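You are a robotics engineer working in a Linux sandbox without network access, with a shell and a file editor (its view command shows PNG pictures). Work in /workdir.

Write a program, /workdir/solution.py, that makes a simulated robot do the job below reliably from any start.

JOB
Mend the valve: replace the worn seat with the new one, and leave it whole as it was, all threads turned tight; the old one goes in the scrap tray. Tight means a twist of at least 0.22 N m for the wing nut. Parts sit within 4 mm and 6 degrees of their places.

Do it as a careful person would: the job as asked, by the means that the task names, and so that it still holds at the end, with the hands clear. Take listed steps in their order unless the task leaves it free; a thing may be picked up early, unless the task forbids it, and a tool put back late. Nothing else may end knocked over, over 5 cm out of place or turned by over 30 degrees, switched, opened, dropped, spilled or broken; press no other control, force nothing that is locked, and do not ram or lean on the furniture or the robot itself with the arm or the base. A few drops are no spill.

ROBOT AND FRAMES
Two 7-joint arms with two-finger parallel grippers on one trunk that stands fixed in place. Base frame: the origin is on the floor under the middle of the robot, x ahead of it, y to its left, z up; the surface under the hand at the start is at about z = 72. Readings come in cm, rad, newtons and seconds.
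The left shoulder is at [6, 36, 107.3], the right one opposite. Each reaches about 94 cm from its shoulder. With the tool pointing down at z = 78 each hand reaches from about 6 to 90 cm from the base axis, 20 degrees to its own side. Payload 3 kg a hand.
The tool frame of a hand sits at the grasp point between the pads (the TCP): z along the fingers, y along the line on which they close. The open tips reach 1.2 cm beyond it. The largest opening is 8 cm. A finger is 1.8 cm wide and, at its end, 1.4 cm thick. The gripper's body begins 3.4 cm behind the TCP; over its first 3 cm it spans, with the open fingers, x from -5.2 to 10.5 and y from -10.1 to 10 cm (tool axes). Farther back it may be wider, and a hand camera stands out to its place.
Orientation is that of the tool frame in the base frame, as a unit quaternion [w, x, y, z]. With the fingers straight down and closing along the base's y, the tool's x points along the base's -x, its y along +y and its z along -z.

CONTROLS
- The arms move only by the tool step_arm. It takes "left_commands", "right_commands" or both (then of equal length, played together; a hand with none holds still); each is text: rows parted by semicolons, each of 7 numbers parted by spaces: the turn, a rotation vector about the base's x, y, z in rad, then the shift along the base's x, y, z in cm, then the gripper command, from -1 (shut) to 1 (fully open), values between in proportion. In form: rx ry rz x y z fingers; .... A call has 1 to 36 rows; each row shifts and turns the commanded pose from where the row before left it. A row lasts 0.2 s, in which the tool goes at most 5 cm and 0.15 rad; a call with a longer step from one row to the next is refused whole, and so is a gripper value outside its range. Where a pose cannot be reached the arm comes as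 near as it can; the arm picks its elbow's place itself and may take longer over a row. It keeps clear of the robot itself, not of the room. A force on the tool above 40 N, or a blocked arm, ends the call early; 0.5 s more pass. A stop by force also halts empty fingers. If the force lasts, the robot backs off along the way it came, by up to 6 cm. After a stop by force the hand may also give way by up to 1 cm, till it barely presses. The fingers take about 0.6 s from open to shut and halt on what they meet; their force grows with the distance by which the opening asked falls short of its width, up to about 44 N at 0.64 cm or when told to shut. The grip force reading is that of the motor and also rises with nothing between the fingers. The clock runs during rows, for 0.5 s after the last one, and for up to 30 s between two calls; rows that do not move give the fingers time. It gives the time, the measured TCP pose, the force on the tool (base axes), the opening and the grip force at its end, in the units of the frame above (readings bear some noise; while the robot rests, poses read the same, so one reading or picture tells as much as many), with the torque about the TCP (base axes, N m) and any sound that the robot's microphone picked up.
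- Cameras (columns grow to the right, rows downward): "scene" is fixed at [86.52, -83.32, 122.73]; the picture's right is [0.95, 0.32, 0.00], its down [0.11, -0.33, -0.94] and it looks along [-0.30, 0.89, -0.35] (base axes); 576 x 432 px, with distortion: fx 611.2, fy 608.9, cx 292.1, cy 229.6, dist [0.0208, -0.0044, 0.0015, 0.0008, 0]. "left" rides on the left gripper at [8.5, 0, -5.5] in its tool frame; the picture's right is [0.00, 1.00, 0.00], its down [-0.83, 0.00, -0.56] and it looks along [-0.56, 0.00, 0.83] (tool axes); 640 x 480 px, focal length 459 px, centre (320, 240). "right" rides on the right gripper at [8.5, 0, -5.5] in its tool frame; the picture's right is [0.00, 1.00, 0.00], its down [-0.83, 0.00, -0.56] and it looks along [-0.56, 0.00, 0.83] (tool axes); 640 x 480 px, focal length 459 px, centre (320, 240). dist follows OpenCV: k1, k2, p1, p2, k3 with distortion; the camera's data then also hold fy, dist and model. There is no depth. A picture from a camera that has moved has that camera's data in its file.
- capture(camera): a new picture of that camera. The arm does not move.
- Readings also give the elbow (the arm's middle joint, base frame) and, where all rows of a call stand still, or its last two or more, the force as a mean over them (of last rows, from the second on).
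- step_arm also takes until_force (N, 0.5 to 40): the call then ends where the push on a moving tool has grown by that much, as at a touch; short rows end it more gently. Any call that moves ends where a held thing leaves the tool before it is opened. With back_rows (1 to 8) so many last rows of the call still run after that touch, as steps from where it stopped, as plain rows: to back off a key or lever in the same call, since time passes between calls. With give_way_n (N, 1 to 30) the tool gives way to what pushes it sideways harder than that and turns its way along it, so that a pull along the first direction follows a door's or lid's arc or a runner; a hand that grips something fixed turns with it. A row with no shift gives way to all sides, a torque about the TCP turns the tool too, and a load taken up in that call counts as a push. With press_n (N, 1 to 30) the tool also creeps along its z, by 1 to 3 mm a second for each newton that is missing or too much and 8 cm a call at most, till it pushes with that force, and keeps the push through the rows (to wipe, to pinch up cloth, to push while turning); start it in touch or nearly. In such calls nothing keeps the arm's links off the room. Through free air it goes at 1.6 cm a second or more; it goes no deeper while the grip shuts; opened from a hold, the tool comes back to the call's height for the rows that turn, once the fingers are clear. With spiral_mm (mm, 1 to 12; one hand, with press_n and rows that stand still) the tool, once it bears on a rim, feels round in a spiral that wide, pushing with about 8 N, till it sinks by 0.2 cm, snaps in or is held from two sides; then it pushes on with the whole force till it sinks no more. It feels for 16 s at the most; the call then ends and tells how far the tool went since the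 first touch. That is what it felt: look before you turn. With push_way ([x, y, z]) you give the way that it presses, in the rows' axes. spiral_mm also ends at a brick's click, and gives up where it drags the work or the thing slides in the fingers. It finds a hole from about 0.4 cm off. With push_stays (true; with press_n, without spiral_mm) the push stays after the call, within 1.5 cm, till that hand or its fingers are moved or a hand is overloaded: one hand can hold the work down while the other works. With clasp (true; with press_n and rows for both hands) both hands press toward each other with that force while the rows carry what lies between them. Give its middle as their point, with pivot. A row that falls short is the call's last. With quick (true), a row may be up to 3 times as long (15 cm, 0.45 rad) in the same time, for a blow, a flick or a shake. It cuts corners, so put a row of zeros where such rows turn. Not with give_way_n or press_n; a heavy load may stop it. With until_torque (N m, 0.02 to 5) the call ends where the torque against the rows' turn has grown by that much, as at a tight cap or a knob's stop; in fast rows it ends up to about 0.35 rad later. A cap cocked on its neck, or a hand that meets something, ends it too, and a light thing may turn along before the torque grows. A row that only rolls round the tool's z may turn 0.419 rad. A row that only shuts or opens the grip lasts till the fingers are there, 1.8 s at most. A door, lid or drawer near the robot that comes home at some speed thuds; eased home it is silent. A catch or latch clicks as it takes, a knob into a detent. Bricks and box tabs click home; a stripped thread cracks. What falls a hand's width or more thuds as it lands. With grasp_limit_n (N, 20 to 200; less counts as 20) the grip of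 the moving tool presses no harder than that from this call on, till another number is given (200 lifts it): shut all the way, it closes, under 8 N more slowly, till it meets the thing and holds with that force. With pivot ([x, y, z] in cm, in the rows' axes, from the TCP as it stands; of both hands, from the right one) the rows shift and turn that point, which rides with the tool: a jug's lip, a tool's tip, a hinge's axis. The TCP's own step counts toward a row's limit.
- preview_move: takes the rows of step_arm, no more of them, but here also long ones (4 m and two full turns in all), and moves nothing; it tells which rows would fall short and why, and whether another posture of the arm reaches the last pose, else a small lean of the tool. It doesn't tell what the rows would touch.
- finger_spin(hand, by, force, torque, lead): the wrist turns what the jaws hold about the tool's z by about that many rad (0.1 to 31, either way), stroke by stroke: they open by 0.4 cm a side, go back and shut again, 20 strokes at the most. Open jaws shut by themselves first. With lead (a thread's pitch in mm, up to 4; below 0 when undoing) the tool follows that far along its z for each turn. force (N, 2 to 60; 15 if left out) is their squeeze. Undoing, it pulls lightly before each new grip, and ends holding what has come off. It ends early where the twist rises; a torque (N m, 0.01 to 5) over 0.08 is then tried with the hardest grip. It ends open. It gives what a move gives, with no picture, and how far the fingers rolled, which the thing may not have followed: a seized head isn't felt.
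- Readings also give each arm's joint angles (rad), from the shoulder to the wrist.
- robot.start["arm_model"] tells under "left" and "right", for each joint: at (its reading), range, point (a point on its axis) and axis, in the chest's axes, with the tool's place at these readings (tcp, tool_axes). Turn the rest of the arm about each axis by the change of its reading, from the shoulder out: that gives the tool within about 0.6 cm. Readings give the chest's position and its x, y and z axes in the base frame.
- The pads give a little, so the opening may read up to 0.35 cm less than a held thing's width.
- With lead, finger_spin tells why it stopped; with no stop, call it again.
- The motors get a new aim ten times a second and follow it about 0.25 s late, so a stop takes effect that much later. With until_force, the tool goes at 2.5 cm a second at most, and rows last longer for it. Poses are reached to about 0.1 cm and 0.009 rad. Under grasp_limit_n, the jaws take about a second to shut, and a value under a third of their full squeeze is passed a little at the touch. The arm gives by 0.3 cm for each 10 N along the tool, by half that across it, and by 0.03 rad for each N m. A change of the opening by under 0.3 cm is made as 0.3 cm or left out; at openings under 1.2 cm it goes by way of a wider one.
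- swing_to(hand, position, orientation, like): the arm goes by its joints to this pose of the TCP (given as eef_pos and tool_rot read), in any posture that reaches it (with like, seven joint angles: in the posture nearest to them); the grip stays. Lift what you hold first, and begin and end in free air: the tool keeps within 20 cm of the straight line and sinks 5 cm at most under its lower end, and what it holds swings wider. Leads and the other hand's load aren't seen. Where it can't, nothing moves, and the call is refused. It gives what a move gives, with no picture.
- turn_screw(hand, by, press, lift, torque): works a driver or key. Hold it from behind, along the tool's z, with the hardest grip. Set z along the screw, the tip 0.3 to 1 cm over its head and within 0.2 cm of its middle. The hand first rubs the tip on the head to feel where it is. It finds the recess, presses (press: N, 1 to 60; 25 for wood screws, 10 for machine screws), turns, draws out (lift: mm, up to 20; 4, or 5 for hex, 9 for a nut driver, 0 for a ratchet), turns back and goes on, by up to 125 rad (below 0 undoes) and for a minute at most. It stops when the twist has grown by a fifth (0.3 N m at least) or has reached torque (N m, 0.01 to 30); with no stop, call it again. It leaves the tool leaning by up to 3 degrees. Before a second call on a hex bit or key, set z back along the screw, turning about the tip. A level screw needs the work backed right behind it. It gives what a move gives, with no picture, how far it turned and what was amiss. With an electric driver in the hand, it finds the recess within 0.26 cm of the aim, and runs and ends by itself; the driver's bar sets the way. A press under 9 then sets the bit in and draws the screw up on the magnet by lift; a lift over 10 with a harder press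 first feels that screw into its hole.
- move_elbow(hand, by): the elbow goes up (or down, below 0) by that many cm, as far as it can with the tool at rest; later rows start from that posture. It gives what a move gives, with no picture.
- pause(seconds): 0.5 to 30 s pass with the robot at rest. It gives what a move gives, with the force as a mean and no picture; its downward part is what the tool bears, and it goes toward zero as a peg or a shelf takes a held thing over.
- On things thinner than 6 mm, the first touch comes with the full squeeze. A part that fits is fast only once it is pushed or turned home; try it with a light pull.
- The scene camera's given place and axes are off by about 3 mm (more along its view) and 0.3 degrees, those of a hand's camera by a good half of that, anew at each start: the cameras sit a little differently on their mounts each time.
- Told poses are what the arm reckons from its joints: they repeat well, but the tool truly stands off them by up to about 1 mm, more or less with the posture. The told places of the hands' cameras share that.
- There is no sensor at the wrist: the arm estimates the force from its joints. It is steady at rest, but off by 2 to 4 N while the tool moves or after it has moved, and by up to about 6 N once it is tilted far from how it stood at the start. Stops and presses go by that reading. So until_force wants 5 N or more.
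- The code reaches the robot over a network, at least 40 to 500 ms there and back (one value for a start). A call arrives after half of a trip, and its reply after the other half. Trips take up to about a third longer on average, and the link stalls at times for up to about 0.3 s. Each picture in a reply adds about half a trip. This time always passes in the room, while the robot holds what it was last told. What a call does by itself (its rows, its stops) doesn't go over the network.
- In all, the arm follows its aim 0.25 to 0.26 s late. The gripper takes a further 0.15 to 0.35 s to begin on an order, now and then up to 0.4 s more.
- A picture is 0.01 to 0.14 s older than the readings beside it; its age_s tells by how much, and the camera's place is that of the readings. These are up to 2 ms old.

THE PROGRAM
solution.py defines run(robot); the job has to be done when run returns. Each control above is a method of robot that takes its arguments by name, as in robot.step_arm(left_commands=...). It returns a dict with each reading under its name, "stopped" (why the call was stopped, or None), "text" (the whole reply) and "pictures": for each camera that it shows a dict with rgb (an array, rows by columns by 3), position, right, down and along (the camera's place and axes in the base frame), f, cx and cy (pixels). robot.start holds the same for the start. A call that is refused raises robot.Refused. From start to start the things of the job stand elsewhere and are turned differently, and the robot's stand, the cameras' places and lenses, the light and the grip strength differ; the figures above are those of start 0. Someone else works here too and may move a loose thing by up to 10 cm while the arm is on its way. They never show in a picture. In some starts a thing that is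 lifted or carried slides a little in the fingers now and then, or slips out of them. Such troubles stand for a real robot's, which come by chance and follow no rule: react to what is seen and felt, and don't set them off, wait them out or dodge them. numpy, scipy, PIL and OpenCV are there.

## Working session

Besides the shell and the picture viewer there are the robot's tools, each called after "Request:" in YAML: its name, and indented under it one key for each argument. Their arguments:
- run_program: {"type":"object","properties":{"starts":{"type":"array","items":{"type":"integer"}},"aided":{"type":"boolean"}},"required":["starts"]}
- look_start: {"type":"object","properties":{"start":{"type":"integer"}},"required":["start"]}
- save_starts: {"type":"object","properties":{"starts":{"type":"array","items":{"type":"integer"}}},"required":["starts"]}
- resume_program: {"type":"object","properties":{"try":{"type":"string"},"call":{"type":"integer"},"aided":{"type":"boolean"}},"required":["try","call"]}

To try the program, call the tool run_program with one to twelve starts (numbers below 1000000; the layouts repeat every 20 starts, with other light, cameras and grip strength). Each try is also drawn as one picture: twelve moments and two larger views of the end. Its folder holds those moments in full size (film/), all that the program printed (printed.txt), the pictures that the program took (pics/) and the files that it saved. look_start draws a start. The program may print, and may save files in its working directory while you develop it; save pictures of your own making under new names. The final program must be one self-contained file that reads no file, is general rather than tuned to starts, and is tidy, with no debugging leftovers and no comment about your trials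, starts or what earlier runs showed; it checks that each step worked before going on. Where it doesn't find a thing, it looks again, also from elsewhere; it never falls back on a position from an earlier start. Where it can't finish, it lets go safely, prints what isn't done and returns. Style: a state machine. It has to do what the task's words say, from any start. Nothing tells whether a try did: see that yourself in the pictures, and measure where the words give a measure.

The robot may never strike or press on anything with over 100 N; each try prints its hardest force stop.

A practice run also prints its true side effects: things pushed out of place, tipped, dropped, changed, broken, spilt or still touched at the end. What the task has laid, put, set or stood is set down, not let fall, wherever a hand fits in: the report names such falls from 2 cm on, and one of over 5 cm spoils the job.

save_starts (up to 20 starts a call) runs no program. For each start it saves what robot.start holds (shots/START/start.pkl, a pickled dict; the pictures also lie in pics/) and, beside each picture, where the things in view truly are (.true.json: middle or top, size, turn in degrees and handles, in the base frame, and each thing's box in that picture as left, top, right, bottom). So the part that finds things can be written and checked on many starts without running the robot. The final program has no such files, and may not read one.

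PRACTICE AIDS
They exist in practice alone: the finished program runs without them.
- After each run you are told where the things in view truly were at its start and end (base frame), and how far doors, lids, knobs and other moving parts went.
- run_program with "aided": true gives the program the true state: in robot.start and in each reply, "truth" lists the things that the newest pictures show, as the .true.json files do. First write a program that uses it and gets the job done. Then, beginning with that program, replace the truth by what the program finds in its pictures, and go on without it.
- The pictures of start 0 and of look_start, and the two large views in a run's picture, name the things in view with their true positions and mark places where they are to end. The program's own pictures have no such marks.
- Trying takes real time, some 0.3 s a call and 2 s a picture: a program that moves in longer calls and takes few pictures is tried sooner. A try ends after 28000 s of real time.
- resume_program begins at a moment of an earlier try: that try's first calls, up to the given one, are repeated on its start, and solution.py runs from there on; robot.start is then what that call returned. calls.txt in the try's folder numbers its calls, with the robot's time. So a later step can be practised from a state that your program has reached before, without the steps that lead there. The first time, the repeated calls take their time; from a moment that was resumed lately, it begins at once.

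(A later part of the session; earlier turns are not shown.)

```bash
cd /workdir && cat src/40_hand.py
```

```text
# --------------------------------------------------------------------------------------- hands

TIP = 1.19
HAND_BLOCKS = np.array([
    ((-2.5, -10.2, -6.0), (2.5, 10.2, -3.4)), ((-3.2, -10.4, -10.5), (3.2, 10.4, -6.0)),
    ((-5.3, -2.2, -8.1), (-3.0, 2.2, -4.1)), ((7.0, -1.4, -8.3), (10.8, 1.4, -4.6)),
    ((2.0, -0.7, -10.0), (8.0, 0.7, -6.2)), ((-4.6, -9.0, -16.0), (4.6, 9.0, -10.0)),
    ((-5.0, -5.0, -29.0), (5.0, 5.0, -15.0))])
EYE, GAZE = vec(8.5, 0, -5.5), vec(-0.487, 0, 0.873)


class Trouble(Exception):
    """A step did not work out as it should. After so many tries, it is given up."""

    tries = 7


class Missing(Trouble):
    """A long search has come to nothing."""

    tries = 2


class Lost(Trouble):
    """The part is no longer between the fingers."""


def attitude(heading, pitch=0.0):
    """Fingers down and the camera looking toward heading; pitch tips the fingers that way too."""
    return turn(UP * heading) @ turn((0, -pitch, 0)) @ np.diag([-1.0, 1.0, -1.0])


def heading_of(tool):
    return bearing(-tool.R[:, 0])


def viewpoint(target, height, heading, pitch=0.0):
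    """The tool pose that has the camera so high over the target, with that in the clear part of the picture."""
    R = attitude(heading, pitch)
    return Pose(target - R @ (EYE - height / (R[2] @ GAZE) * GAZE), R)


def underside(tool):
    """The level of the lowest corner of the hand, without its fingers."""
    return tool.p[2] + np.min(HAND_BLOCKS * tool.R[2], 1).sum(1).min()


def gap_to_blocks(points, blocks):
    outside = np.maximum(np.maximum(blocks[:, 0] - points[:, None], points[:, None] - blocks[:, 1]), 0)
    return math.sqrt(np.min(np.einsum("pbk,pbk->pb", outside, outside), initial=100.0))


class Hand:
    """One arm. pose is where the tool is, aim where it has been sent, and hold the held part's pose in the tool."""

    def __init__(self, robot, side):
        self.robot, self.side = robot, side
        self.mirror = 1 if side == "right" else -1
        model = robot.start["arm_model"][side]
        joints = np.array(model["point"])
        self.shoulder = vec(*robot.start["chest position"]) + joints[1] @ np.array(robot.start["chest axes"])
        self.span = np.linalg.norm(joints[3] - joints[1]) + np.linalg.norm(joints[5] - joints[3])
        reach = vec(*model["tcp"]) - joints[5]
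        self.length = abs(reach @ model["axis"][6])
        self.offset = math.sqrt(reach @ reach - self.length ** 2)
        self.roll_middle, self.roll_play = np.mean(model["range"][6]), np.ptp(model["range"][6]) / 2
        self.calibration = Pose()
        self.part = self.hold = None
        self._read(robot.start)
        self.aim, self.opening = self.pose, min(self.width, 8.0)

    def _read(self, reply):
        def reading(name):
            return np.array(reply[f"{self.side}_{name}"], float)

        self.pose = Pose(reading("eef_pos"), Rotation.from_quat(np.roll(reading("tool_rot"), -1)).as_matrix())
        self.width, self.twist = float(reading("grip_width")), reading("moment")[2]
        if self.part:
            self.part.pose = self.pose * self.hold

    def look(self):
        return Shot(self.robot.capture(camera=self.side)["pictures"][self.side], self)

    def wrist(self, tool):
        """The wrist's middle for this tool pose, with x pointing from the tool's axis back to the arm."""
        along = tool.R[:, 2]
        top = tool.p - self.length * along
        across = unit(np.cross(along, self.shoulder - top))
        inward = np.cross(across, along)
        return Pose(top + self.offset * inward, np.column_stack([inward, across, along]))

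    def roll(self, tool):
        """How far the last joint is from the middle of its range; it grows with the heading."""
        x, y, _ = self.wrist(tool).R[:, 0] @ tool.R
        return wrap(math.atan2(y, x) + self.mirror * self.roll_middle)

    def spare_reach(self, tool):
        return self.span - np.linalg.norm(self.wrist(tool).p - self.shoulder)

    def within_reach(self, path):
        """The path, drawn toward the shoulder wherever the arm is too short for it."""
        return [tool.shifted(unit((self.shoulder - tool.p) * (1, 1, 0)) * 1.1 * max(0.3 - self.spare_reach(tool), 0))
                for tool in path]

    def straightness(self, tool):
        """1 if the fingers point straight away from the shoulder, -1 if at it."""
        return unit(tool.p - self.shoulder) @ tool.R[:, 2]

    def reaches(self, tool):
        return (self.spare_reach(tool) > 0.4 and abs(self.roll(tool)) < self.roll_play - 0.3
                and apart(tool.p, self.shoulder) > 28 and self.straightness(tool) < 0.9)

    def clearance(self, tool, opening, cloud, level_z):
        """The least room between the hand at this pose and the points or the bench. Its very tips are left out."""
        fingers = np.array([((-1.1, opening / 2, z0), (1.1, opening / 2 + thick, z1))
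                            for z0, z1, thick in ((0, 0.6, 1.9), (-1, 0, 2.4), (-3.4, -1, 2.8))])
        cloud = cloud[(cloud[:, 2] > tool.p[2] - 5) & (np.linalg.norm(cloud - tool((0, 0, -10)), axis=1) < 28)]
        wrist = self.wrist(tool)
        local, round_wrist = tool.back(cloud), wrist.back(cloud)
        near = local[np.linalg.norm(local[:, :2], axis=1) < 15]
        return min(gap_to_blocks(near, HAND_BLOCKS),
                   gap_to_blocks(np.column_stack([near[:, 0], np.abs(near[:, 1]), near[:, 2]]), fingers),
                   np.maximum(np.hypot(*round_wrist[:, ::2].T) - 5.3, np.abs(round_wrist[:, 1]) - 10).min(initial=10.0),
                   underside(tool) - level_z, wrist.p[2] - 6.5 - 10 * abs(wrist.R[2, 1]) - level_z)

    def route(self, start, goal, stride=3.0, swing=0.14):
        """Poses, one for each row, from start to goal; the tool turns the way that the wrist can go."""
        spin = self.roll(goal) - self.roll(start) + wrap(bearing(goal.p - self.shoulder) - bearing(start.p - self.shoulder))
        spin += wrap(heading_of(goal) - heading_of(start) - spin)
        lean = rotvec(turn(-UP * spin) @ goal.R @ start.R.T)
        rows = math.ceil(max(np.linalg.norm(goal.p - start.p) / stride, (abs(spin) + np.linalg.norm(lean)) / swing, 1))
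        return [Pose(start.p + t * (goal.p - start.p), turn(UP * spin * t) @ turn(lean * t) @ start.R)
                for t in np.arange(1, rows + 1) / rows]

    def play(self, path, openings=None, **until):
        """Lead the tool through the poses. Returns why it was stopped on the way, if it was."""
        openings = openings or [self.opening] * len(path)
        stopped = None
        for first in range(0, len(path), 36):
            poses = [self.aim] + path[first:first + 36]
            rows = [(*rotvec(b.R @ a.R.T), *(b.p - a.p), opening / 4 - 1)
                    for a, b, opening in zip(poses, poses[1:], openings[first:])]
            text = "; ".join(" ".join(f"{value:.5f}" for value in row) for row in rows)
            reply = self.robot.step_arm(**{f"{self.side}_commands": text}, **until)
            self._read(reply)
            self.aim, self.opening, stopped = poses[-1], openings[first + len(rows) - 1], reply["stopped"]
            if stopped:
                self.aim = self._nearest_on(poses)
                break
        if self.part and abs(self.width - self.part.width) > 0.4:
            self._read(self.robot.pause(seconds=1.0))
            if self.width < 0.15:
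                raise Lost(f"the {self.part.name} slipped out of the fingers")
        return stopped

    def _nearest_on(self, poses):
        """Where a stopped move leaves the aim: on its way, as far along as the tool got."""
        def step(a, b):
            return np.concatenate([b.p - a.p, 10 * rotvec(b.R @ a.R.T)])

        options = []
        for a, b in zip(poses, poses[1:]):
            way, got = step(a, b), step(a, self.pose)
            part = way * np.clip(way @ got / (way @ way + 1e-9), 0, 1)
            options.append((np.linalg.norm(got - part), Pose(a.p + part[:3], turn(part[3:] / 10) @ a.R)))
        miss, aim = min(options, key=lambda option: option[0])
        return aim if miss < 0.5 else self.pose

    def trust_reading(self, share=0.5):
        """With no load on the tool, what it is off by is an error of the aim."""
        self.aim = self.aim.turned(share * rotvec(self.pose.R @ self.aim.R.T), self.aim.p)
        self.aim = self.aim.shifted(share * (self.pose.p - self.aim.p))

    def follow(self, path, opening=None):
        """Go along a path through free air, and make sure that the tool got to its end."""
        stopped = self.play(path, None if opening is None else [opening] * len(path))
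        if stopped or np.linalg.norm(self.pose.p - self.aim.p) > 1.0:
            self.aim = self.aim if stopped else self.pose
            raise Trouble(f"the {self.side} hand did not get through ({stopped or 'out of reach'})")
        self.trust_reading()

    def move(self, goal, stride=3.0):
        self.follow(self.route(self.aim, goal, stride))

    def settle(self, goal):
        """Move to a pose close by, unless the tool is there to a hair."""
        for _ in range(3):
            if np.linalg.norm(self.pose.p - goal.p) > 0.12 or np.linalg.norm(rotvec(self.pose.R @ goal.R.T)) > 0.015:
                self.move(goal, 2.0)

    def feel(self, goal, force=6.0, gently=0.0):
        """Go to the goal, the last stretch gently. True if something stopped the tool."""
        way = goal.p - self.aim.p
        slow = goal.shifted(-unit(way) * min(gently, np.linalg.norm(way)))
        path = self.route(self.aim, slow, 0.48) + (self.route(slow, goal, 0.12) if gently else [])
        return bool(self.play(path, until_force=force))

    def rise(self, by, force=15.0):
        return self.feel(self.aim.shifted(UP * by), force)

    def grip(self, opening):
        self.play([self.aim] * 2, [opening] * 2)
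```

```bash
cd /workdir && cat src/50_bench.py
```

```text
# --------------------------------------------------------------------------------------- bench

BENCH_GUESS = 72.0
CELL, CELLS = 0.5, 161
PITCHES, STEEP_PITCHES = (0.0, 0.2, -0.2, 0.35, -0.35, -0.5, -0.6), (0.45, -0.75)
HEADINGS = np.arange(36) * PI / 18


class Bench:
    """What is known of the valve and of all that stands around it, and where a hand has room."""

    def __init__(self):
        self.valve = Thing("valve", body_shape())
        self.tray = Thing("scrap tray", tray_shape())
        self.leaflet = Thing("leaflet", leaflet_shape())
        self.worn = Part("worn seat", [seat_shape(GREY)], (0, 0, 4.5), Way(1.42, 4.1))
        self.new = Part("new seat", [seat_shape(BLUE), flipped_seat_shape()], (0, 0, 4.5), Way(1.42, 4.1))
        self.new.place = "bench"
        self.cover = Part("cover", [cover_shape()], (0, 0, 10.3), Way(3.5, 3.5, LENGTHWAYS), Way(3.5, 3.5))
        self.nuts = [Nut("first wing nut", -1), Nut("second wing nut", 1)]
        self.stack = [Part("poppet", [poppet_shape()], (0, 0, 5.3), Way(4.6, 1.15), Way(2.9, 1.15), Way(1.1, 3.35),
                           Way(3.2, 6.35, UP), Way(4.2, 1.15, None, 0.8)),
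                      Part("barrel", [barrel_shape()], (0, 0, 4.5), Way(4.6, 5.5), Way(2.5, 4.95, UP)),
                      Part("stem guide", [guide_shape(), guide_shape(flipped=True)], (0, 0, 9.0), Way(1.87, 5.5)),
                      self.cover] + self.nuts
        self.parts = [self.worn, self.new] + self.stack
        self.whole = body_shape()
        for part in self.stack[1:4]:
            self.whole.stack(part.shape, part.home.p[2])
        self.bare, self.shunned = np.zeros((2, CELLS, CELLS), bool)
        self.ignored = []

    @property
    def level(self):
        return self.valve.pose.p[2] if self.valve.pose else BENCH_GUESS

    @property
    def cells(self):
        """A square grid of points on the bench, round the valve."""
        steps = (np.arange(CELLS) - CELLS // 2) * CELL
        return self.valve.pose(np.dstack([*np.meshgrid(steps, steps, indexing="ij"), np.zeros((CELLS, CELLS))]))

    def things(self, *but):
        return [thing for thing in [self.valve, self.tray, self.leaflet] + self.parts
                if thing.pose and thing not in [*but, *self.ignored]]

    def bodies(self, *but):
        return [(thing.shape, thing.pose) for thing in self.things(*but)]

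    def cloud(self, *but):
        return np.vstack([pose(shape.skin) for shape, pose in self.bodies(*but)] + [np.zeros((0, 3))])

    def home(self, part):
        return self.valve.pose * part.home

    def is_home(self, part):
        off = part.pose.p - self.home(part).p
        return math.hypot(*off[:2]) < 0.33 and abs(off[2]) < 0.25 and part.pose.tilt < 0.08

    def on_stud(self, part):
        off = part.pose.p - self.home(part).p
        return isinstance(part, Nut) and math.hypot(*off[:2]) < 0.33 and -0.3 < off[2] < THREAD + 0.3 and part.pose.tilt < 0.2

    def place_of(self, part):
        """Where a part counts as being that has been found again."""
        height = part.shape.lowest(part.pose) - self.level
        if self.is_home(part) and not isinstance(part, Nut):
            return "valve"
        if part is self.worn and self.in_tray(part.shape.middle(part.pose)) and height < 1.0:
            return "tray"
        return "bench" if abs(height) < 0.35 and part.pose.tilt < 0.1 else "askew"

    def crowds_valve(self, part):
        """Whether the part stands on the bench so close to the valve that building it up would wall the part in."""
        u, v, _ = np.abs(self.valve.pose.back(part.pose.p))
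        return part.place == "bench" and math.hypot(max(u - 8, 0), max(v - 3, 0)) < 7

    def place_valve(self, pose):
        """Take the valve, still whole, to stand there, and all else to stand on the same level."""
        for thing in self.things(self.valve):
            thing.pose = thing.pose.shifted(UP * (pose.p[2] - self.level))
        self.valve.pose = pose
        for part in self.parts:
            if part.place == "valve":
                part.pose = Pose(self.home(part).p, part.pose.R if part.pose and part in self.nuts else pose.R)

    def in_tray(self, point):
        return bool(self.tray.pose and np.all(np.abs(self.tray.pose.back(point)[:2]) < (4.7, 5.7)))

    def cells_in(self, shot):
        """Which cells the picture shows, which of all look grey in it, and their pixels."""
        seen = shot.sees(self.cells.reshape(-1, 3), self.bodies()).reshape(CELLS, CELLS)
        px = shot.project(self.cells)
        return ndimage.binary_erosion(seen, iterations=2), sample(shot.paints, px)[..., GREY] > 0.5, px

    def map_bare(self, shots):
        """Mark the cells that show as plain bench, with no edge between them and the valve."""
        plain, marked = np.zeros((2, CELLS, CELLS), bool)
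        for shot in shots:
            seen, grey, px = self.cells_in(shot)
            shade = cv2.medianBlur(np.log(sample(cv2.GaussianBlur(shot.image, (0, 0), 2), px) + 12), 3)
            slope = np.sqrt(sum(cv2.Sobel(shade, cv2.CV_32F, *d) ** 2 for d in ((1, 0), (0, 1))).mean(2)) / 8
            even = grey & (slope < 0.03)
            plain |= seen & even
            marked |= seen & ~even
        labels, _ = ndimage.label(ndimage.binary_erosion(plain & ~marked, iterations=2))
        beside = labels[np.linalg.norm(self.cells - self.valve.pose.p, axis=2) < 13]
        self.bare = ndimage.binary_dilation(np.isin(labels, beside[beside > 0]), iterations=2)

    def clutter(self, shot, part, pose):
        """The cells under and round the part at this pose where the picture shows colour or sharp edges."""
        seen, grey, px = self.cells_in(shot)
        sharp = sample(cv2.dilate(shot.tensor[..., 2], np.ones((9, 9))), px) > max(0.045, 2 * shot.faint) ** 2
        return self.under(part, pose) & self.bare & ~self.shunned & seen & (sharp | ~grey)

    def under(self, part, pose):
        cells = np.zeros_like(self.bare)
        cells[self.cell_of(pose(part.shape.skin))] = True
        return ndimage.binary_dilation(cells, iterations=4)

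    def cell_of(self, points):
        index = np.rint(self.valve.pose.back(points)[..., :2] / CELL).astype(int) + CELLS // 2
        return tuple(np.moveaxis(index.clip(0, CELLS - 1), -1, 0))

    def spots(self, part):
        """Poses on the bare bench with room for the part, the handiest first."""
        clear = np.ones_like(self.bare)
        clear[self.cell_of(self.cloud(part))] = False
        edge = ndimage.distance_transform_edt(self.bare) * CELL
        room = np.minimum(edge + 1.5, ndimage.distance_transform_edt(clear) * CELL)
        places = self.cells[::3, ::3][room[::3, ::3] > 3]
        cost = 0.1 * np.linalg.norm(places - self.valve.pose.p, axis=1) + 0.3 * np.maximum(8 - edge[self.cell_of(places)], 0)
        cost += 0.06 * np.linalg.norm(places - part.pose.p, axis=1)
        if part.shape.height > 4:
            for thing in (self.new, self.tray):
                if thing.pose and thing is not part:
                    cost += 0.4 * np.maximum(14 - np.linalg.norm(places - thing.pose.p, axis=1), 0)
        found = []
        for yaw in self.valve.pose.yaw + np.arange(6) * PI / 6 if part is self.cover else [part.pose.yaw]:
            covered = self.cell_of(places[:, None] + Pose.upright((0, 0, 0), yaw)(part.shape.skin[::7]))
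            least = room[covered].min(1)
            costs = cost + 0.6 * np.maximum((10 if part.fallen else 5.5) - least, 0) + 20 * self.shunned[covered].any(1)
            found += [(c, p, yaw) for c, r, p in zip(costs, least, places) if r > 2.0]
        return [Pose.upright(p, yaw) for _, p, yaw in sorted(found, key=lambda spot: spot[0])]

    def strain(self, hand, tool, opening, cloud):
        """How awkward it is for the hand to come down to this pose; infinite if it cannot."""
        room = 2.5
        for rise in (0, 2, 5, 9):
            raised = tool.shifted(UP * rise)
            if room < 0.3 or not hand.reaches(raised):
                return math.inf
            room = min(room, hand.clearance(raised, opening, cloud, self.level))
        return (1.5 * (2.5 - room) + 0.4 * abs(hand.roll(tool) - hand.roll(hand.aim))
                + 0.5 * max(2.5 - hand.spare_reach(tool), 0) + max(abs(hand.roll(tool)) + PI - tool.tilt - 2.0, 0)
                + 5 * max(abs(hand.straightness(tool) - 0.5) - 0.2, 0))

    def grasps(self, hand, part, pitch):
        """Tool poses that take the part with this pitch, each with its strain, the easiest first."""
        cloud, point = self.cloud(part), part.pose((0, 0, part.grip))
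        point[2] = max(point[2], part.shape.lowest(part.pose) + TIP + (0.05 if part.fallen else 0.23))
        point[2] += max(TIP * math.cos(pitch) + abs(math.sin(pitch)) - TIP, 0)
        line = part.pose.R @ (UP if part.jaw is None else part.jaw)
        any_heading = part.jaw is None or part.makeshift
        options = []
        for heading in bearing(line) + (HEADINGS if any_heading else vec(PI / 2, -PI / 2)):
            tool = Pose(point, attitude(heading, pitch))
            skew = (math.asin if part.jaw is None else math.acos)(min(abs(tool.R[:, 1] @ line), 1))
            if skew < part.play:
                lean = self.stance(part, tool.inverse() * part.pose, Pose(UP * self.level)).tilt
                risk = 10 * skew + 3 * lean + 25 * max(lean - part.shape.steady, 0)
                options.append((self.strain(hand, tool, part.opening, cloud) + risk, tool))
        return feasible(options)

    def stance(self, part, hold, spot):
        """How to let go of a part on the spot: as nearly upright as keeps the hand off the bench, or else lying."""
        axis = unit(np.cross(UP, (spot * hold.inverse()).R[:, 2]))
        tips = [(x, y * (part.opening / 2 + 1.4), TIP) for x in (-0.9, 0.9) for y in (-1, 1)]
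        options = []
        for lean in [*np.arange(0, part.shape.steady, 0.05), *sorted(part.shape.tumbles)]:
            pose = part.shape.resting(turn(axis * lean) @ spot.R, spot.p)
            tool = pose * hold.inverse()
            lack = spot.p[2] - min(underside(tool) - 0.6, tool(tips)[:, 2].min() + 0.3)
            options.append((max(lack, 0) + max(tool.R[2, 2] + 0.4, 0), pose))
            if not options[-1][0]:
                break
        return feasible(options)[0][1]

    def hooks(self, hand, part):
        """Tool poses that put the edge of one wide open finger into the part's bore, the easiest first."""
        cloud, options = self.cloud(part), []
        for pitch, way, side, heading in itertools.product((0.25, 0.35, 0.5), (-1, 1), (-1, 1), HEADINGS):
            R = attitude(heading, way * pitch)
            edge = part.pose.p + UP * (part.shape.height - 0.4) - 0.45 * way * level(heading)
            tool = Pose(edge - R @ vec(0.9 * way, 4.7 * side, TIP), R)
            options.append((self.strain(hand, tool, 8.0, cloud), tool))
        return feasible(options)

    def drags(self, hand, part, tool):
        """Shifts that bring the hooked part along a free way to where it can be grasped, the best first."""
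        cloud, start, options = self.cloud(part), part.pose, []
        low = cloud[cloud[:, 2] < self.level + part.shape.height + 0.5]
        for out in ring(16):
            for length in np.arange(1.5, 10, 1.5) if out @ unit(tool.R[:, 2] * (1, 1, 0)) < 0.3 else ():
                shift = out * length
                if (np.hypot(*(low - start.p - shift)[:, :2].T).min() < part.shape.radius + 0.4
                        or self.strain(hand, tool.shifted(shift), 8.0, cloud) == math.inf):
                    break
                part.pose = start.shifted(shift)
                ease = [strain + 3 * abs(pitch) for pitch in PITCHES for strain, _ in self.grasps(hand, part, pitch)[:1]]
                options.append((min(ease, default=20 + apart(part.pose.p, hand.shoulder)) + 0.1 * length, shift))
        part.pose = start
        return feasible(options)

    def placings(self, hand, part, hold, target, period):
        """Poses of the part that match the target up to turns by period, each with its strain, the easiest first."""
        cloud = self.cloud(part)
        spins = np.arange(0, 2 * PI - 0.01, period) if period else HEADINGS
        poses = [target.turned(UP * spin, target.p) for spin in spins]
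        return feasible((self.strain(hand, pose * hold.inverse(), part.opening, cloud) + 2.0 * bool(period and spin), pose)
                        for pose, spin in zip(poses, spins))

    def room_along(self, hand, path, opening):
        """The least room that the hand and its load have along the path."""
        cloud = self.cloud(hand.part)
        room = math.inf
        for tool in path:
            room = min(room, hand.clearance(tool, opening, cloud, self.level) - 0.6)
            if hand.part:
                skin, pose = hand.part.shape.skin, tool * hand.hold
                room = min(room, gap_to_blocks(pose.back(cloud), np.array([(skin.min(0), skin.max(0))])),
                           pose(skin)[:, 2].min() - self.level - 2.0)
            if room < 1.2:
                break
        return room

    def travel(self, hand, goal, opening=None):
        """Bring the hand to the goal: straight if the way is free, else over the top of things and down behind them."""
        start, widest = hand.aim, max(hand.opening, opening or 0, hand.width)

        def path(*stops):
            return hand.within_reach([tool for a, b in zip(stops, stops[1:]) for tool in hand.route(a, b)])

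        def free(a, b):
            return self.room_along(hand, hand.within_reach([a]) + path(a, b), widest) >= 1.2

        if free(start, goal):
            return hand.follow(path(start, goal), opening)
        for z in max(start.p[2], goal.p[2]) + np.arange(0, 36, 1.5):
            up, over = (pose.shifted(UP * (z - pose.p[2])) for pose in (start, goal))
            if free(up, over):
                break
        brink = next((tool for tool in hand.route(up, over) if free(tool, goal)), over)
        hand.follow(path(start, up, brink, goal), opening)


def feasible(options):
    return sorted((option for option in options if option[0] < math.inf), key=lambda option: option[0])
```

```bash
cd /workdir && sed -n 1,420p src/60_job.py
```

```text
# ----------------------------------------------------------------------------------------- job

SEEN, LIKELY, SURE = 0.45, 0.53, 0.62
HOVER = 7.0
TWIST = 0.65
MOST_STEPS = 900


class Job:
    """The state machine. Each state is a method that does one step, checks it, and returns the next state."""

    def __init__(self, robot):
        self.robot = robot
        self.hands = [Hand(robot, side) for side in ("right", "left")]
        self.bench = Bench()
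        self.hand = self.part = self.goal = self.tool = self.target = self.shift = None
        self.close_shots = self.failure = None
        self.felt_height = self.recheck = False
        self.detours = 0
        self.troubles = collections.Counter()

    def run(self):
        state, steps = self.find_valve, 0
        while state:
            steps += 1
            try:
                state = self.give_up("the work does not come to an end") if steps == MOST_STEPS else state()
            except (Trouble, self.robot.Refused) as trouble:
                state = self.take_stock(trouble)

    # ---- finding things

    def find_valve(self):
        """Find the valve roughly, give the job to the nearer arm and draw the other one back."""
        bench, pictures = self.bench, self.robot.start["pictures"]
        shots = [Shot(pictures["scene"])] + [Shot(pictures[hand.side], hand) for hand in self.hands]
        if self.troubles:
            shots = []
        near = vec(40, 0, BENCH_GUESS)
        fit = search(itertools.chain(shots, self.look_about()), bench.whole, near, 90, enough=0.5)
        if fit.score < 0.4:
            return self.give_up("the valve was not found")
        self.hands.sort(key=lambda hand: apart(hand.shoulder, fit.pose.p))
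        self.hand = self.hands[0]
        away = fit.pose.R[:, 1] @ (fit.pose.p - self.hand.shoulder) > 0
        bench.place_valve(Pose.upright(fit.pose.p, fit.pose.yaw + PI * (not away)))
        self.park(self.hands[1])
        return self.survey

    def look_about(self):
        """Pictures from high above, all over the room that the arms reach."""
        for hand in self.hands:
            for angle in (0.0, 0.7, -0.7):
                heading = angle * hand.mirror
                place = vec(*hand.shoulder[:2], BENCH_GUESS + 40) + 42 * level(heading)
                hand.move(Pose(place, attitude(heading)))
                yield hand.look()
            self.park(hand)

    def park(self, hand):
        self.bench.travel(hand, Pose((hand.shoulder[0] + 34, hand.shoulder[1], self.bench.level + 38), attitude(0.0)))

    def vantages(self, target, height, heading, pitch=0.0):
        """Tool poses from which the hand can look at the target, those nearest to what is asked first."""
        for more, lean, spin in itertools.product((0, 6, 12), (pitch, 0.2, -0.45), sorted(wrap(HEADINGS), key=abs)):
            tool = viewpoint(target, height + more, heading + spin, lean)
            if self.hand.reaches(tool) and self.bench.room_along(self.hand, [tool], 8.0) > 1.5:
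                yield tool

    def look_from(self, tool):
        if tool:
            self.bench.travel(self.hand, tool, 8.0)
        return self.hand.look()

    def view(self, *asked):
        return self.look_from(next(self.vantages(*asked), None))

    def survey(self):
        """Look the bench over from high above: the valve, the leaflet, the tray, the new seat and the bare room."""
        bench = self.bench
        shots = []
        for u, v in ((11, -15), (11, 4), (-15, 4), (-15, -15)):
            target = bench.valve.pose((u, v, 0))
            shots.append(self.view(target, 39, bench.valve.pose.yaw + PI / 2, -0.25))
        fit = search(shots, bench.whole, bench.valve.pose.p, 15)
        if fit.score < 0.35:
            raise Trouble("the valve is not where it seemed to be")
        fit = refine(shots, bench.whole, fit.pose, vec(1, 1, 1.5, 0, 0, 0.05), reaches=(9, 7, 5, 3, 2))
        bench.place_valve(Pose.upright(fit.pose.p, bench.valve.pose.yaw + wrap(fit.pose.yaw - bench.valve.pose.yaw, PI)))
        fit = search_leaflet(shots, bench.leaflet.shape, bench.valve.pose.p, bench.bodies(bench.leaflet))
        bench.leaflet.pose = fit.pose if fit.score > SEEN else None
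        for thing in (bench.tray, bench.new):
            thing.pose = None
            fit = self.scan(thing, bench.valve.pose.p, 50, shots)
            if fit.score < SEEN:
                return self.give_up(f"the {thing.name} was not found")
            thing.pose = fit.pose
        bench.map_bare(shots)
        return self.measure

    def measure(self):
        """Look at the valve from three sides. That gives its place and the camera's mounting error."""
        bench, hand = self.bench, self.hand
        middle = bearing(bench.valve.pose.p - hand.shoulder) - hand.mirror * hand.roll_middle
        self.close_shots = [self.view(bench.valve.pose((0, 0, 8)), 18.5, middle + spin) for spin in (2.05, 0, -2.05)]
        if self.calibrate(bench.level, 0.3) < 0.5:
            raise Trouble("the valve does not look as it should")
        return self.choose

    def calibrate(self, z, doubt):
        bench = self.bench
        pose = bench.valve.pose.shifted(UP * (z - bench.level))
        fit = refine(self.close_shots, bench.whole, pose, vec(0.5, 0.5, doubt, 0, 0, 0.03),
                     [(nut.shape, nut.pose) for nut in bench.nuts], reaches=(14, 14) + FAR, hand=self.hands[0])
        bench.place_valve(fit.pose)
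        return fit.score

    def scan(self, thing, near, within, shots=()):
        """Search the bench for a thing: in these pictures, then in new ones from above and from all round."""
        near, others = vec(*near[:2], self.bench.level), self.bench.bodies(thing)
        facing = bearing(near - self.hand.shoulder)
        views = [(near, 26, heading_of(self.hand.aim), -0.2), (near, 26, facing + PI, -0.2)]
        views += [(near + 14 * out, 28, facing, -0.3) for out in ring(6)]
        best = Fit()
        for shot in itertools.chain(shots, (self.view(*view).without(others) for view in views)):
            for fallen in (False, True)[:1 + bool(thing.shape.tumbles)]:
                best = best_of([best, search([shot], thing.shape, near, within, others, SURE, fallen)])
                if best.score > SURE:
                    return best
        return best

    def two_views(self, point, thing, height=20):
        """Pictures of a point from two sides that have it in plain view, with the edges of all other things blotted out."""
        hand, others, marks = self.hand, self.bench.bodies(thing), point + 1.5 * ring(6)
        options = [(99.0, hand.aim, UP)]
        for tool in self.vantages(point, height, heading_of(hand.aim)):
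            eye = tool(EYE)
            hidden = np.any([shape.hides(pose.back(marks), pose.back(eye)) for shape, pose in others], 0).mean()
            effort = 0.08 * (eye - point)[2] + 0.15 * abs(hand.roll(tool) - hand.roll(hand.aim)) + PI - tool.tilt
            options.append((4 * hidden + effort, tool, unit(eye - point)))
        _, first, ray = feasible(options)[0]
        _, second = feasible((cost + 5 * max(0.65 - np.linalg.norm(other - ray), 0), tool) for cost, tool, other in options)[0]
        return [self.look_from(tool).without(others) for tool in (first, second)]

    def sight(self, thing, shot, spread=ON_BENCH):
        """The best fit of a thing in one picture, close to where it is thought to be."""
        others = self.bench.bodies(thing)
        fit = refine([shot], thing.shape, thing.pose, spread, others, reaches=(8, 5, 3, 2, 2))
        if fit.score < SURE:
            poses = turns_of(thing.shape, thing.pose, 0.12) if spread[5] > 0.1 else [thing.pose]
            poses = sweep([shot], thing.shape, poses, square(0.12, 4 * spread[0]), 0.12, others)
            fit = best_of([fit] + [refine([shot], thing.shape, pose, spread, others) for pose in poses])
        return fit

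    def check_tray(self, shot):
        """See where the tray stands now. Returns how far it has been moved."""
        tray = self.bench.tray
        before, fit = tray.pose, self.sight(tray, shot)
        if fit.score < SEEN:
            fit = self.scan(tray, before.p, 30)
        if fit.score < SEEN:
            raise Trouble("the scrap tray does not show")
        tray.pose = fit.pose
        return apart(before.p, tray.pose.p)

    def check_hold(self, shot):
        """See how the part sits in the fingers now."""
        hand, part = self.hand, self.part
        tool, others = hand.pose, self.bench.bodies(part)

        def fit_from(pose):
            return refine([shot], part.shape, pose, IN_FINGERS, others, tool.R, tool.p, (9, 6, 4, 3, 2, 2))

        def merit(fit):
            return fit.score - 0.12 * min(np.linalg.norm(fit.pose.p - part.pose.p), 1.0)

        fit = fit_from(part.pose)
        if fit.score < SURE:
            spins = 0.15 * np.arange(*(-10, 11) if part.makeshift else (-3, 4)) if part.shape.period == PI else [0.0]
            poses = [part.pose.turned(UP * spin, part.pose.p).turned(tool.R[:, 1] * tip, tool.p)
                     for spin in spins for tip in np.arange(-0.5, 0.51, 0.1)]
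            poses = sweep([shot], part.shape, poses, grid(0.1, 0.9 * tool.R[:, 0], 2.4 * tool.R[:, 2]), 0.1, others, keep=5)
            fit = max([fit] + [fit_from(pose) for pose in poses], key=merit)
        if merit(fit) > 0.35:
            part.pose, hand.hold = fit.pose, tool.inverse() * fit.pose

    # ---- what comes next

    def choose(self):
        """Take the valve down to the worn seat, scrap that, build it up again, and turn the nuts tight."""
        bench = self.bench
        build = [bench.new] + bench.stack
        built = list(itertools.takewhile(lambda part: part.place == "valve", build))
        if self.recheck and all(part.pose and part.place != "askew" for part in bench.parts):
            self.recheck = False
            for part in [part for part in built if part not in bench.nuts][-1:]:
                part.miss()
        missed = [part for part in bench.parts if not part.pose]
        wrong = [part for part in bench.parts if part.place in ("valve", "askew") and part not in built]
        running, down = ([nut for nut in bench.nuts if nut in built and nut.stage == stage] for stage in ("running", "down"))
        if self.failure:
            return self.finish
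        if missed:
            self.part = missed[-1]
            return self.seek
        if wrong:
            self.part, self.goal = wrong[-1], "tray" if wrong[-1] is bench.worn else "bench"
        elif bench.worn.place != "tray":
            self.part, self.goal = bench.worn, "tray"
        elif running:
            self.part, self.goal = running[0], "tight"
        elif built != build:
            self.part, self.goal = build[len(built)], "valve"
        elif down:
            self.part, self.goal = down[-1], "tight"
        else:
            return self.inspect
        return self.locate

    def seek(self):
        """The part is not where it was: look for it there, on and beside the valve, and then all over the bench."""
        bench, part = self.bench, self.part
        last, shape, others = part.last_seen, part.shape, bench.bodies()
        near, cloud = Pose.upright((*last.p[:2], bench.level), last.yaw), bench.cloud()
        height = cloud[np.hypot(*(cloud - near.p)[:, :2].T) < 6, 2].max(initial=bench.level) - bench.level + 0.6

        def close_fit(pose):
            return refine(shots, shape, pose, ASKEW, others, reaches=FAR) if pose else Fit()

        def fits():
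            nonlocal shots
            yield best_of([close_fit(bench.home(part)), close_fit(search(shots, shape, near.p, 15, others).pose)])
            yield search_heap(shots, shape, near, height, others, LIKELY)
            yield search_propped(shots, shape, near.p, others)
            far = self.scan(part, near.p, 35)
            if far.score > 0.3:
                shots = self.two_views(shape.middle(far.pose), part)
                yield close_fit(far.pose)
                yield search_propped(shots, shape, vec(*shape.middle(far.pose)[:2], bench.level), others)

        shots, fit = self.two_views(near.p + UP * min(0.6 * height + 1, 9), part), Fit()
        for other in fits():
            fit = best_of([fit, other])
            if fit.score > LIKELY:
                break
        if fit.score < SEEN:
            raise Missing(f"the {part.name} was not found again")
        spin = wrap(fit.pose.yaw - last.yaw, shape.period) if shape.period else 0.0
        part.pose = Pose(fit.pose.p, fit.pose.R @ turn(UP * (last.yaw + spin - fit.pose.yaw) * (fit.pose.tilt < 0.5)))
        if part is bench.worn and apart(part.pose.p, bench.tray.pose.p) < 15:
            self.check_tray(shots[0])
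        return self.tell_sides if len(part.shapes) > 1 else self.size_up

    def tell_sides(self):
        """See from close by which way up the part lies."""
        part, others = self.part, self.bench.bodies(self.part)
        if part.pose.tilt > PI / 2:
            part.other_way_up()
        shots = self.two_views(part.shape.middle(part.pose), part, 16)
        fits = [best_of(refine(shots, shape, pose, ASKEW, others, reaches=FAR) for pose in turns_of(shape, part.pose, 0.4))
                for shape in part.shapes]
        fit = best_of(fits)
        if fit.score < SEEN:
            part.miss()
            raise Trouble(f"the {part.name} is not where it seemed to be")
        part.shape, part.pose = part.shapes[fits.index(fit)], fit.pose
        return self.size_up

    def size_up(self):
        """Say where a part that was found again now is. What fell into the tray or beside the valve is taken up anew."""
        bench, part = self.bench, self.part
        part.place = bench.place_of(part)
        self.recheck |= part.place == "askew" and apart(part.pose.p, bench.valve.pose.p) < 5
        if part.place == "bench":
            part.pose = Pose.upright((*part.pose.p[:2], bench.level), part.pose.yaw)
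        if bench.on_stud(part):
            part.travel, part.stage = np.clip(part.pose.p[2] - bench.home(part).p[2], 0, THREAD), "running"
            part.pose, part.place = self.nut_pose(part.pose.yaw), "valve" if part.travel < 0.4 * THREAD else "askew"
        elif part.flipped or part.dropped and (part.place == "tray" and self.plan_grasp() or bench.crowds_valve(part)):
            part.place = "askew"
        return self.choose

    def destination(self, part):
        """Where the part is to go, and by which turns that pose may be varied."""
        bench = self.bench
        if self.goal == "tray":
            return bench.tray.pose.shifted(UP * TRAY_FLOOR), 0.0
        if isinstance(part, Nut):
            return bench.home(part).shifted(UP * THREAD), 0.0
        return bench.home(part), part.shape.period

    def plan_grasp(self):
        """Choose hand and grasp. What cannot go straight to its goal is first brought to a handier place."""
        bench, part = self.bench, self.part
        part.take_by(part.ways[0])
        if bench.on_stud(part):
            return self.hands[0], self.nut_grasp(1 if self.goal == "bench" else -1)
        fallback = []
        for way, hand, pitch in itertools.product(part.ways, self.hands, PITCHES + STEEP_PITCHES * part.fallen):
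            part.take_by(way)
            grasps = bench.grasps(hand, part, pitch)[:2]
            awkward = 3 * abs(pitch) + 2 * (hand is not self.hands[0]) + 4 * part.makeshift
            fallback += [(strain + awkward, hand, tool, way) for strain, tool in grasps]
            if part.fallen or part.makeshift or self.goal == "valve" and (pitch or hand is not self.hands[0]):
                continue
            if self.goal != "bench":
                grasps = feasible((strain + onward, tool) for strain, tool in grasps for onward, _ in bench.placings(
                    hand, part, tool.inverse() * part.pose, *self.destination(part))[:1])
            if grasps and grasps[0][0] < 7:
                return hand, grasps[0][1]
        if not fallback:
            return None
        _, hand, tool, way = feasible(fallback)[0]
        part.take_by(way)
        self.goal = "bench"
        return hand, tool

    def plan_drag(self):
        """A part that no hand can grasp where it stands may still be drawn nearer by one finger."""
        bench, part = self.bench, self.part
        options = []
        for hand in self.hands if part in (bench.new, bench.worn) and bench.place_of(part) == "bench" else ():
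            for strain, tool in bench.hooks(hand, part)[:6]:
                options += [(strain + cost, hand, tool, shift) for cost, shift in bench.drags(hand, part, tool)[:1]]
        if not options:
            return None
        _, hand, tool, self.shift = feasible(options)[0]
        self.goal = "nearer"
        return hand, tool

    def make_room(self):
        """No hand can get at the part: move aside what stands in the way, or take the valve down further."""
        bench, part = self.bench, self.part
        bench.shunned |= np.linalg.norm(bench.cells - part.pose.p, axis=2) < 13
        loose = bench.ignored = [other for other in bench.parts if other is not part and other.place != "tray" and other.shoves < 3]
        plan = self.plan_grasp()
        bench.ignored = []
        hindering = [other for other in loose if plan and bench.strain(*plan, part.opening, other.pose(other.shape.skin)) == math.inf]
        if not hindering:
            part.miss()
            raise Trouble(f"no hand can get at the {part.name}")
        if hindering[-1].place == "valve":
            hindering = [other for other in bench.parts if other.place == "valve"]
        if part.place == "bench":
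            part.place = "askew"
        self.part, self.goal = hindering[-1], "bench"
        self.part.shoves += 1
        return self.locate

    # ---- moving a part

    def locate(self):
        """Hover over the part and see exactly where it is."""
        bench, part = self.bench, self.part
        plan = self.plan_grasp() or self.plan_drag()
        if not plan:
            return self.make_room
        hand, self.tool = plan
        if hand is not self.hand:
            self.park(self.hand)
            self.hand = hand
        bench.travel(hand, self.tool.shifted(UP * HOVER), 8.0 if self.goal == "nearer" else part.opening)
        shot = hand.look()
        if bench.on_stud(part):
            fit = self.sight(part, shot, vec(0.05, 0.05, 0.1, 0, 0, 0.3))
            fit.pose = Pose.upright(part.pose.p, fit.pose.yaw)
        else:
            fit = self.sight(part, shot, ON_BENCH if part.place == "bench" else ON_VALVE)
        if fit.score < (0.3 if bench.on_stud(part) else SEEN):
            part.miss()
            raise Trouble(f"the {part.name} is not where it was")
        shift, spin = fit.pose.p - part.pose.p, wrap(fit.pose.yaw - part.pose.yaw, part.shape.period or 2 * PI)
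        spin *= part.jaw is not None and not part.fallen
        part.pose = fit.pose
        if np.linalg.norm(shift) > 0.7 or abs(spin) > 0.3:
            return self.choose
        self.tool = self.tool.turned(UP * spin, self.tool.p).shifted(shift)
        hand.move(self.tool.shifted(UP * HOVER))
        return self.drag if self.goal == "nearer" else self.grasp

    def drag(self):
        """Hook one finger into the part's bore, and draw it along the bench."""
        hand, part = self.hand, self.part
        hand.feel(self.tool, gently=1.2)
        if hand.pose.p[2] > self.tool.p[2] + 0.8:
            raise Trouble(f"the fingers met something over the {part.name}")
        start = hand.pose.p
        hand.feel(hand.aim.shifted(self.shift), 12.0)
        part.pose = part.pose.shifted(hand.pose.p - start)
        part.miss()
        hand.rise(HOVER)
        return self.choose

    def grasp(self):
        """Come down over the part and shut the fingers on it."""
        hand, part, on_stud = self.hand, self.part, self.bench.on_stud(self.part)
        if on_stud and not self.felt_height:
            self.feel_height()
        elif hand.feel(self.tool, 8.0 + 4.0 * part.fallen) and hand.pose.p[2] > self.tool.p[2] + 0.45:
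            self.doubt(part)
            raise Trouble(f"the fingers met something over the {part.name}")
        hand.grip(0.0)
        if part.makeshift and 0.2 < hand.width < part.width + 0.6:
            part.width = hand.width
        if abs(hand.width - part.width) > 0.3:
            self.doubt(part)
            raise Trouble(f"the fingers did not get the {part.name}")
        if on_stud:
            return self.unscrew if self.goal == "bench" else self.run_down
        return self.lift

    def doubt(self, part):
        """Have the part looked for afresh, unless a thread holds it."""
        if not self.bench.on_stud(part):
            part.miss()

    def feel_height(self):
        """Touch the cover beside the nut with the fingertips, which tells the height better than pictures do."""
```

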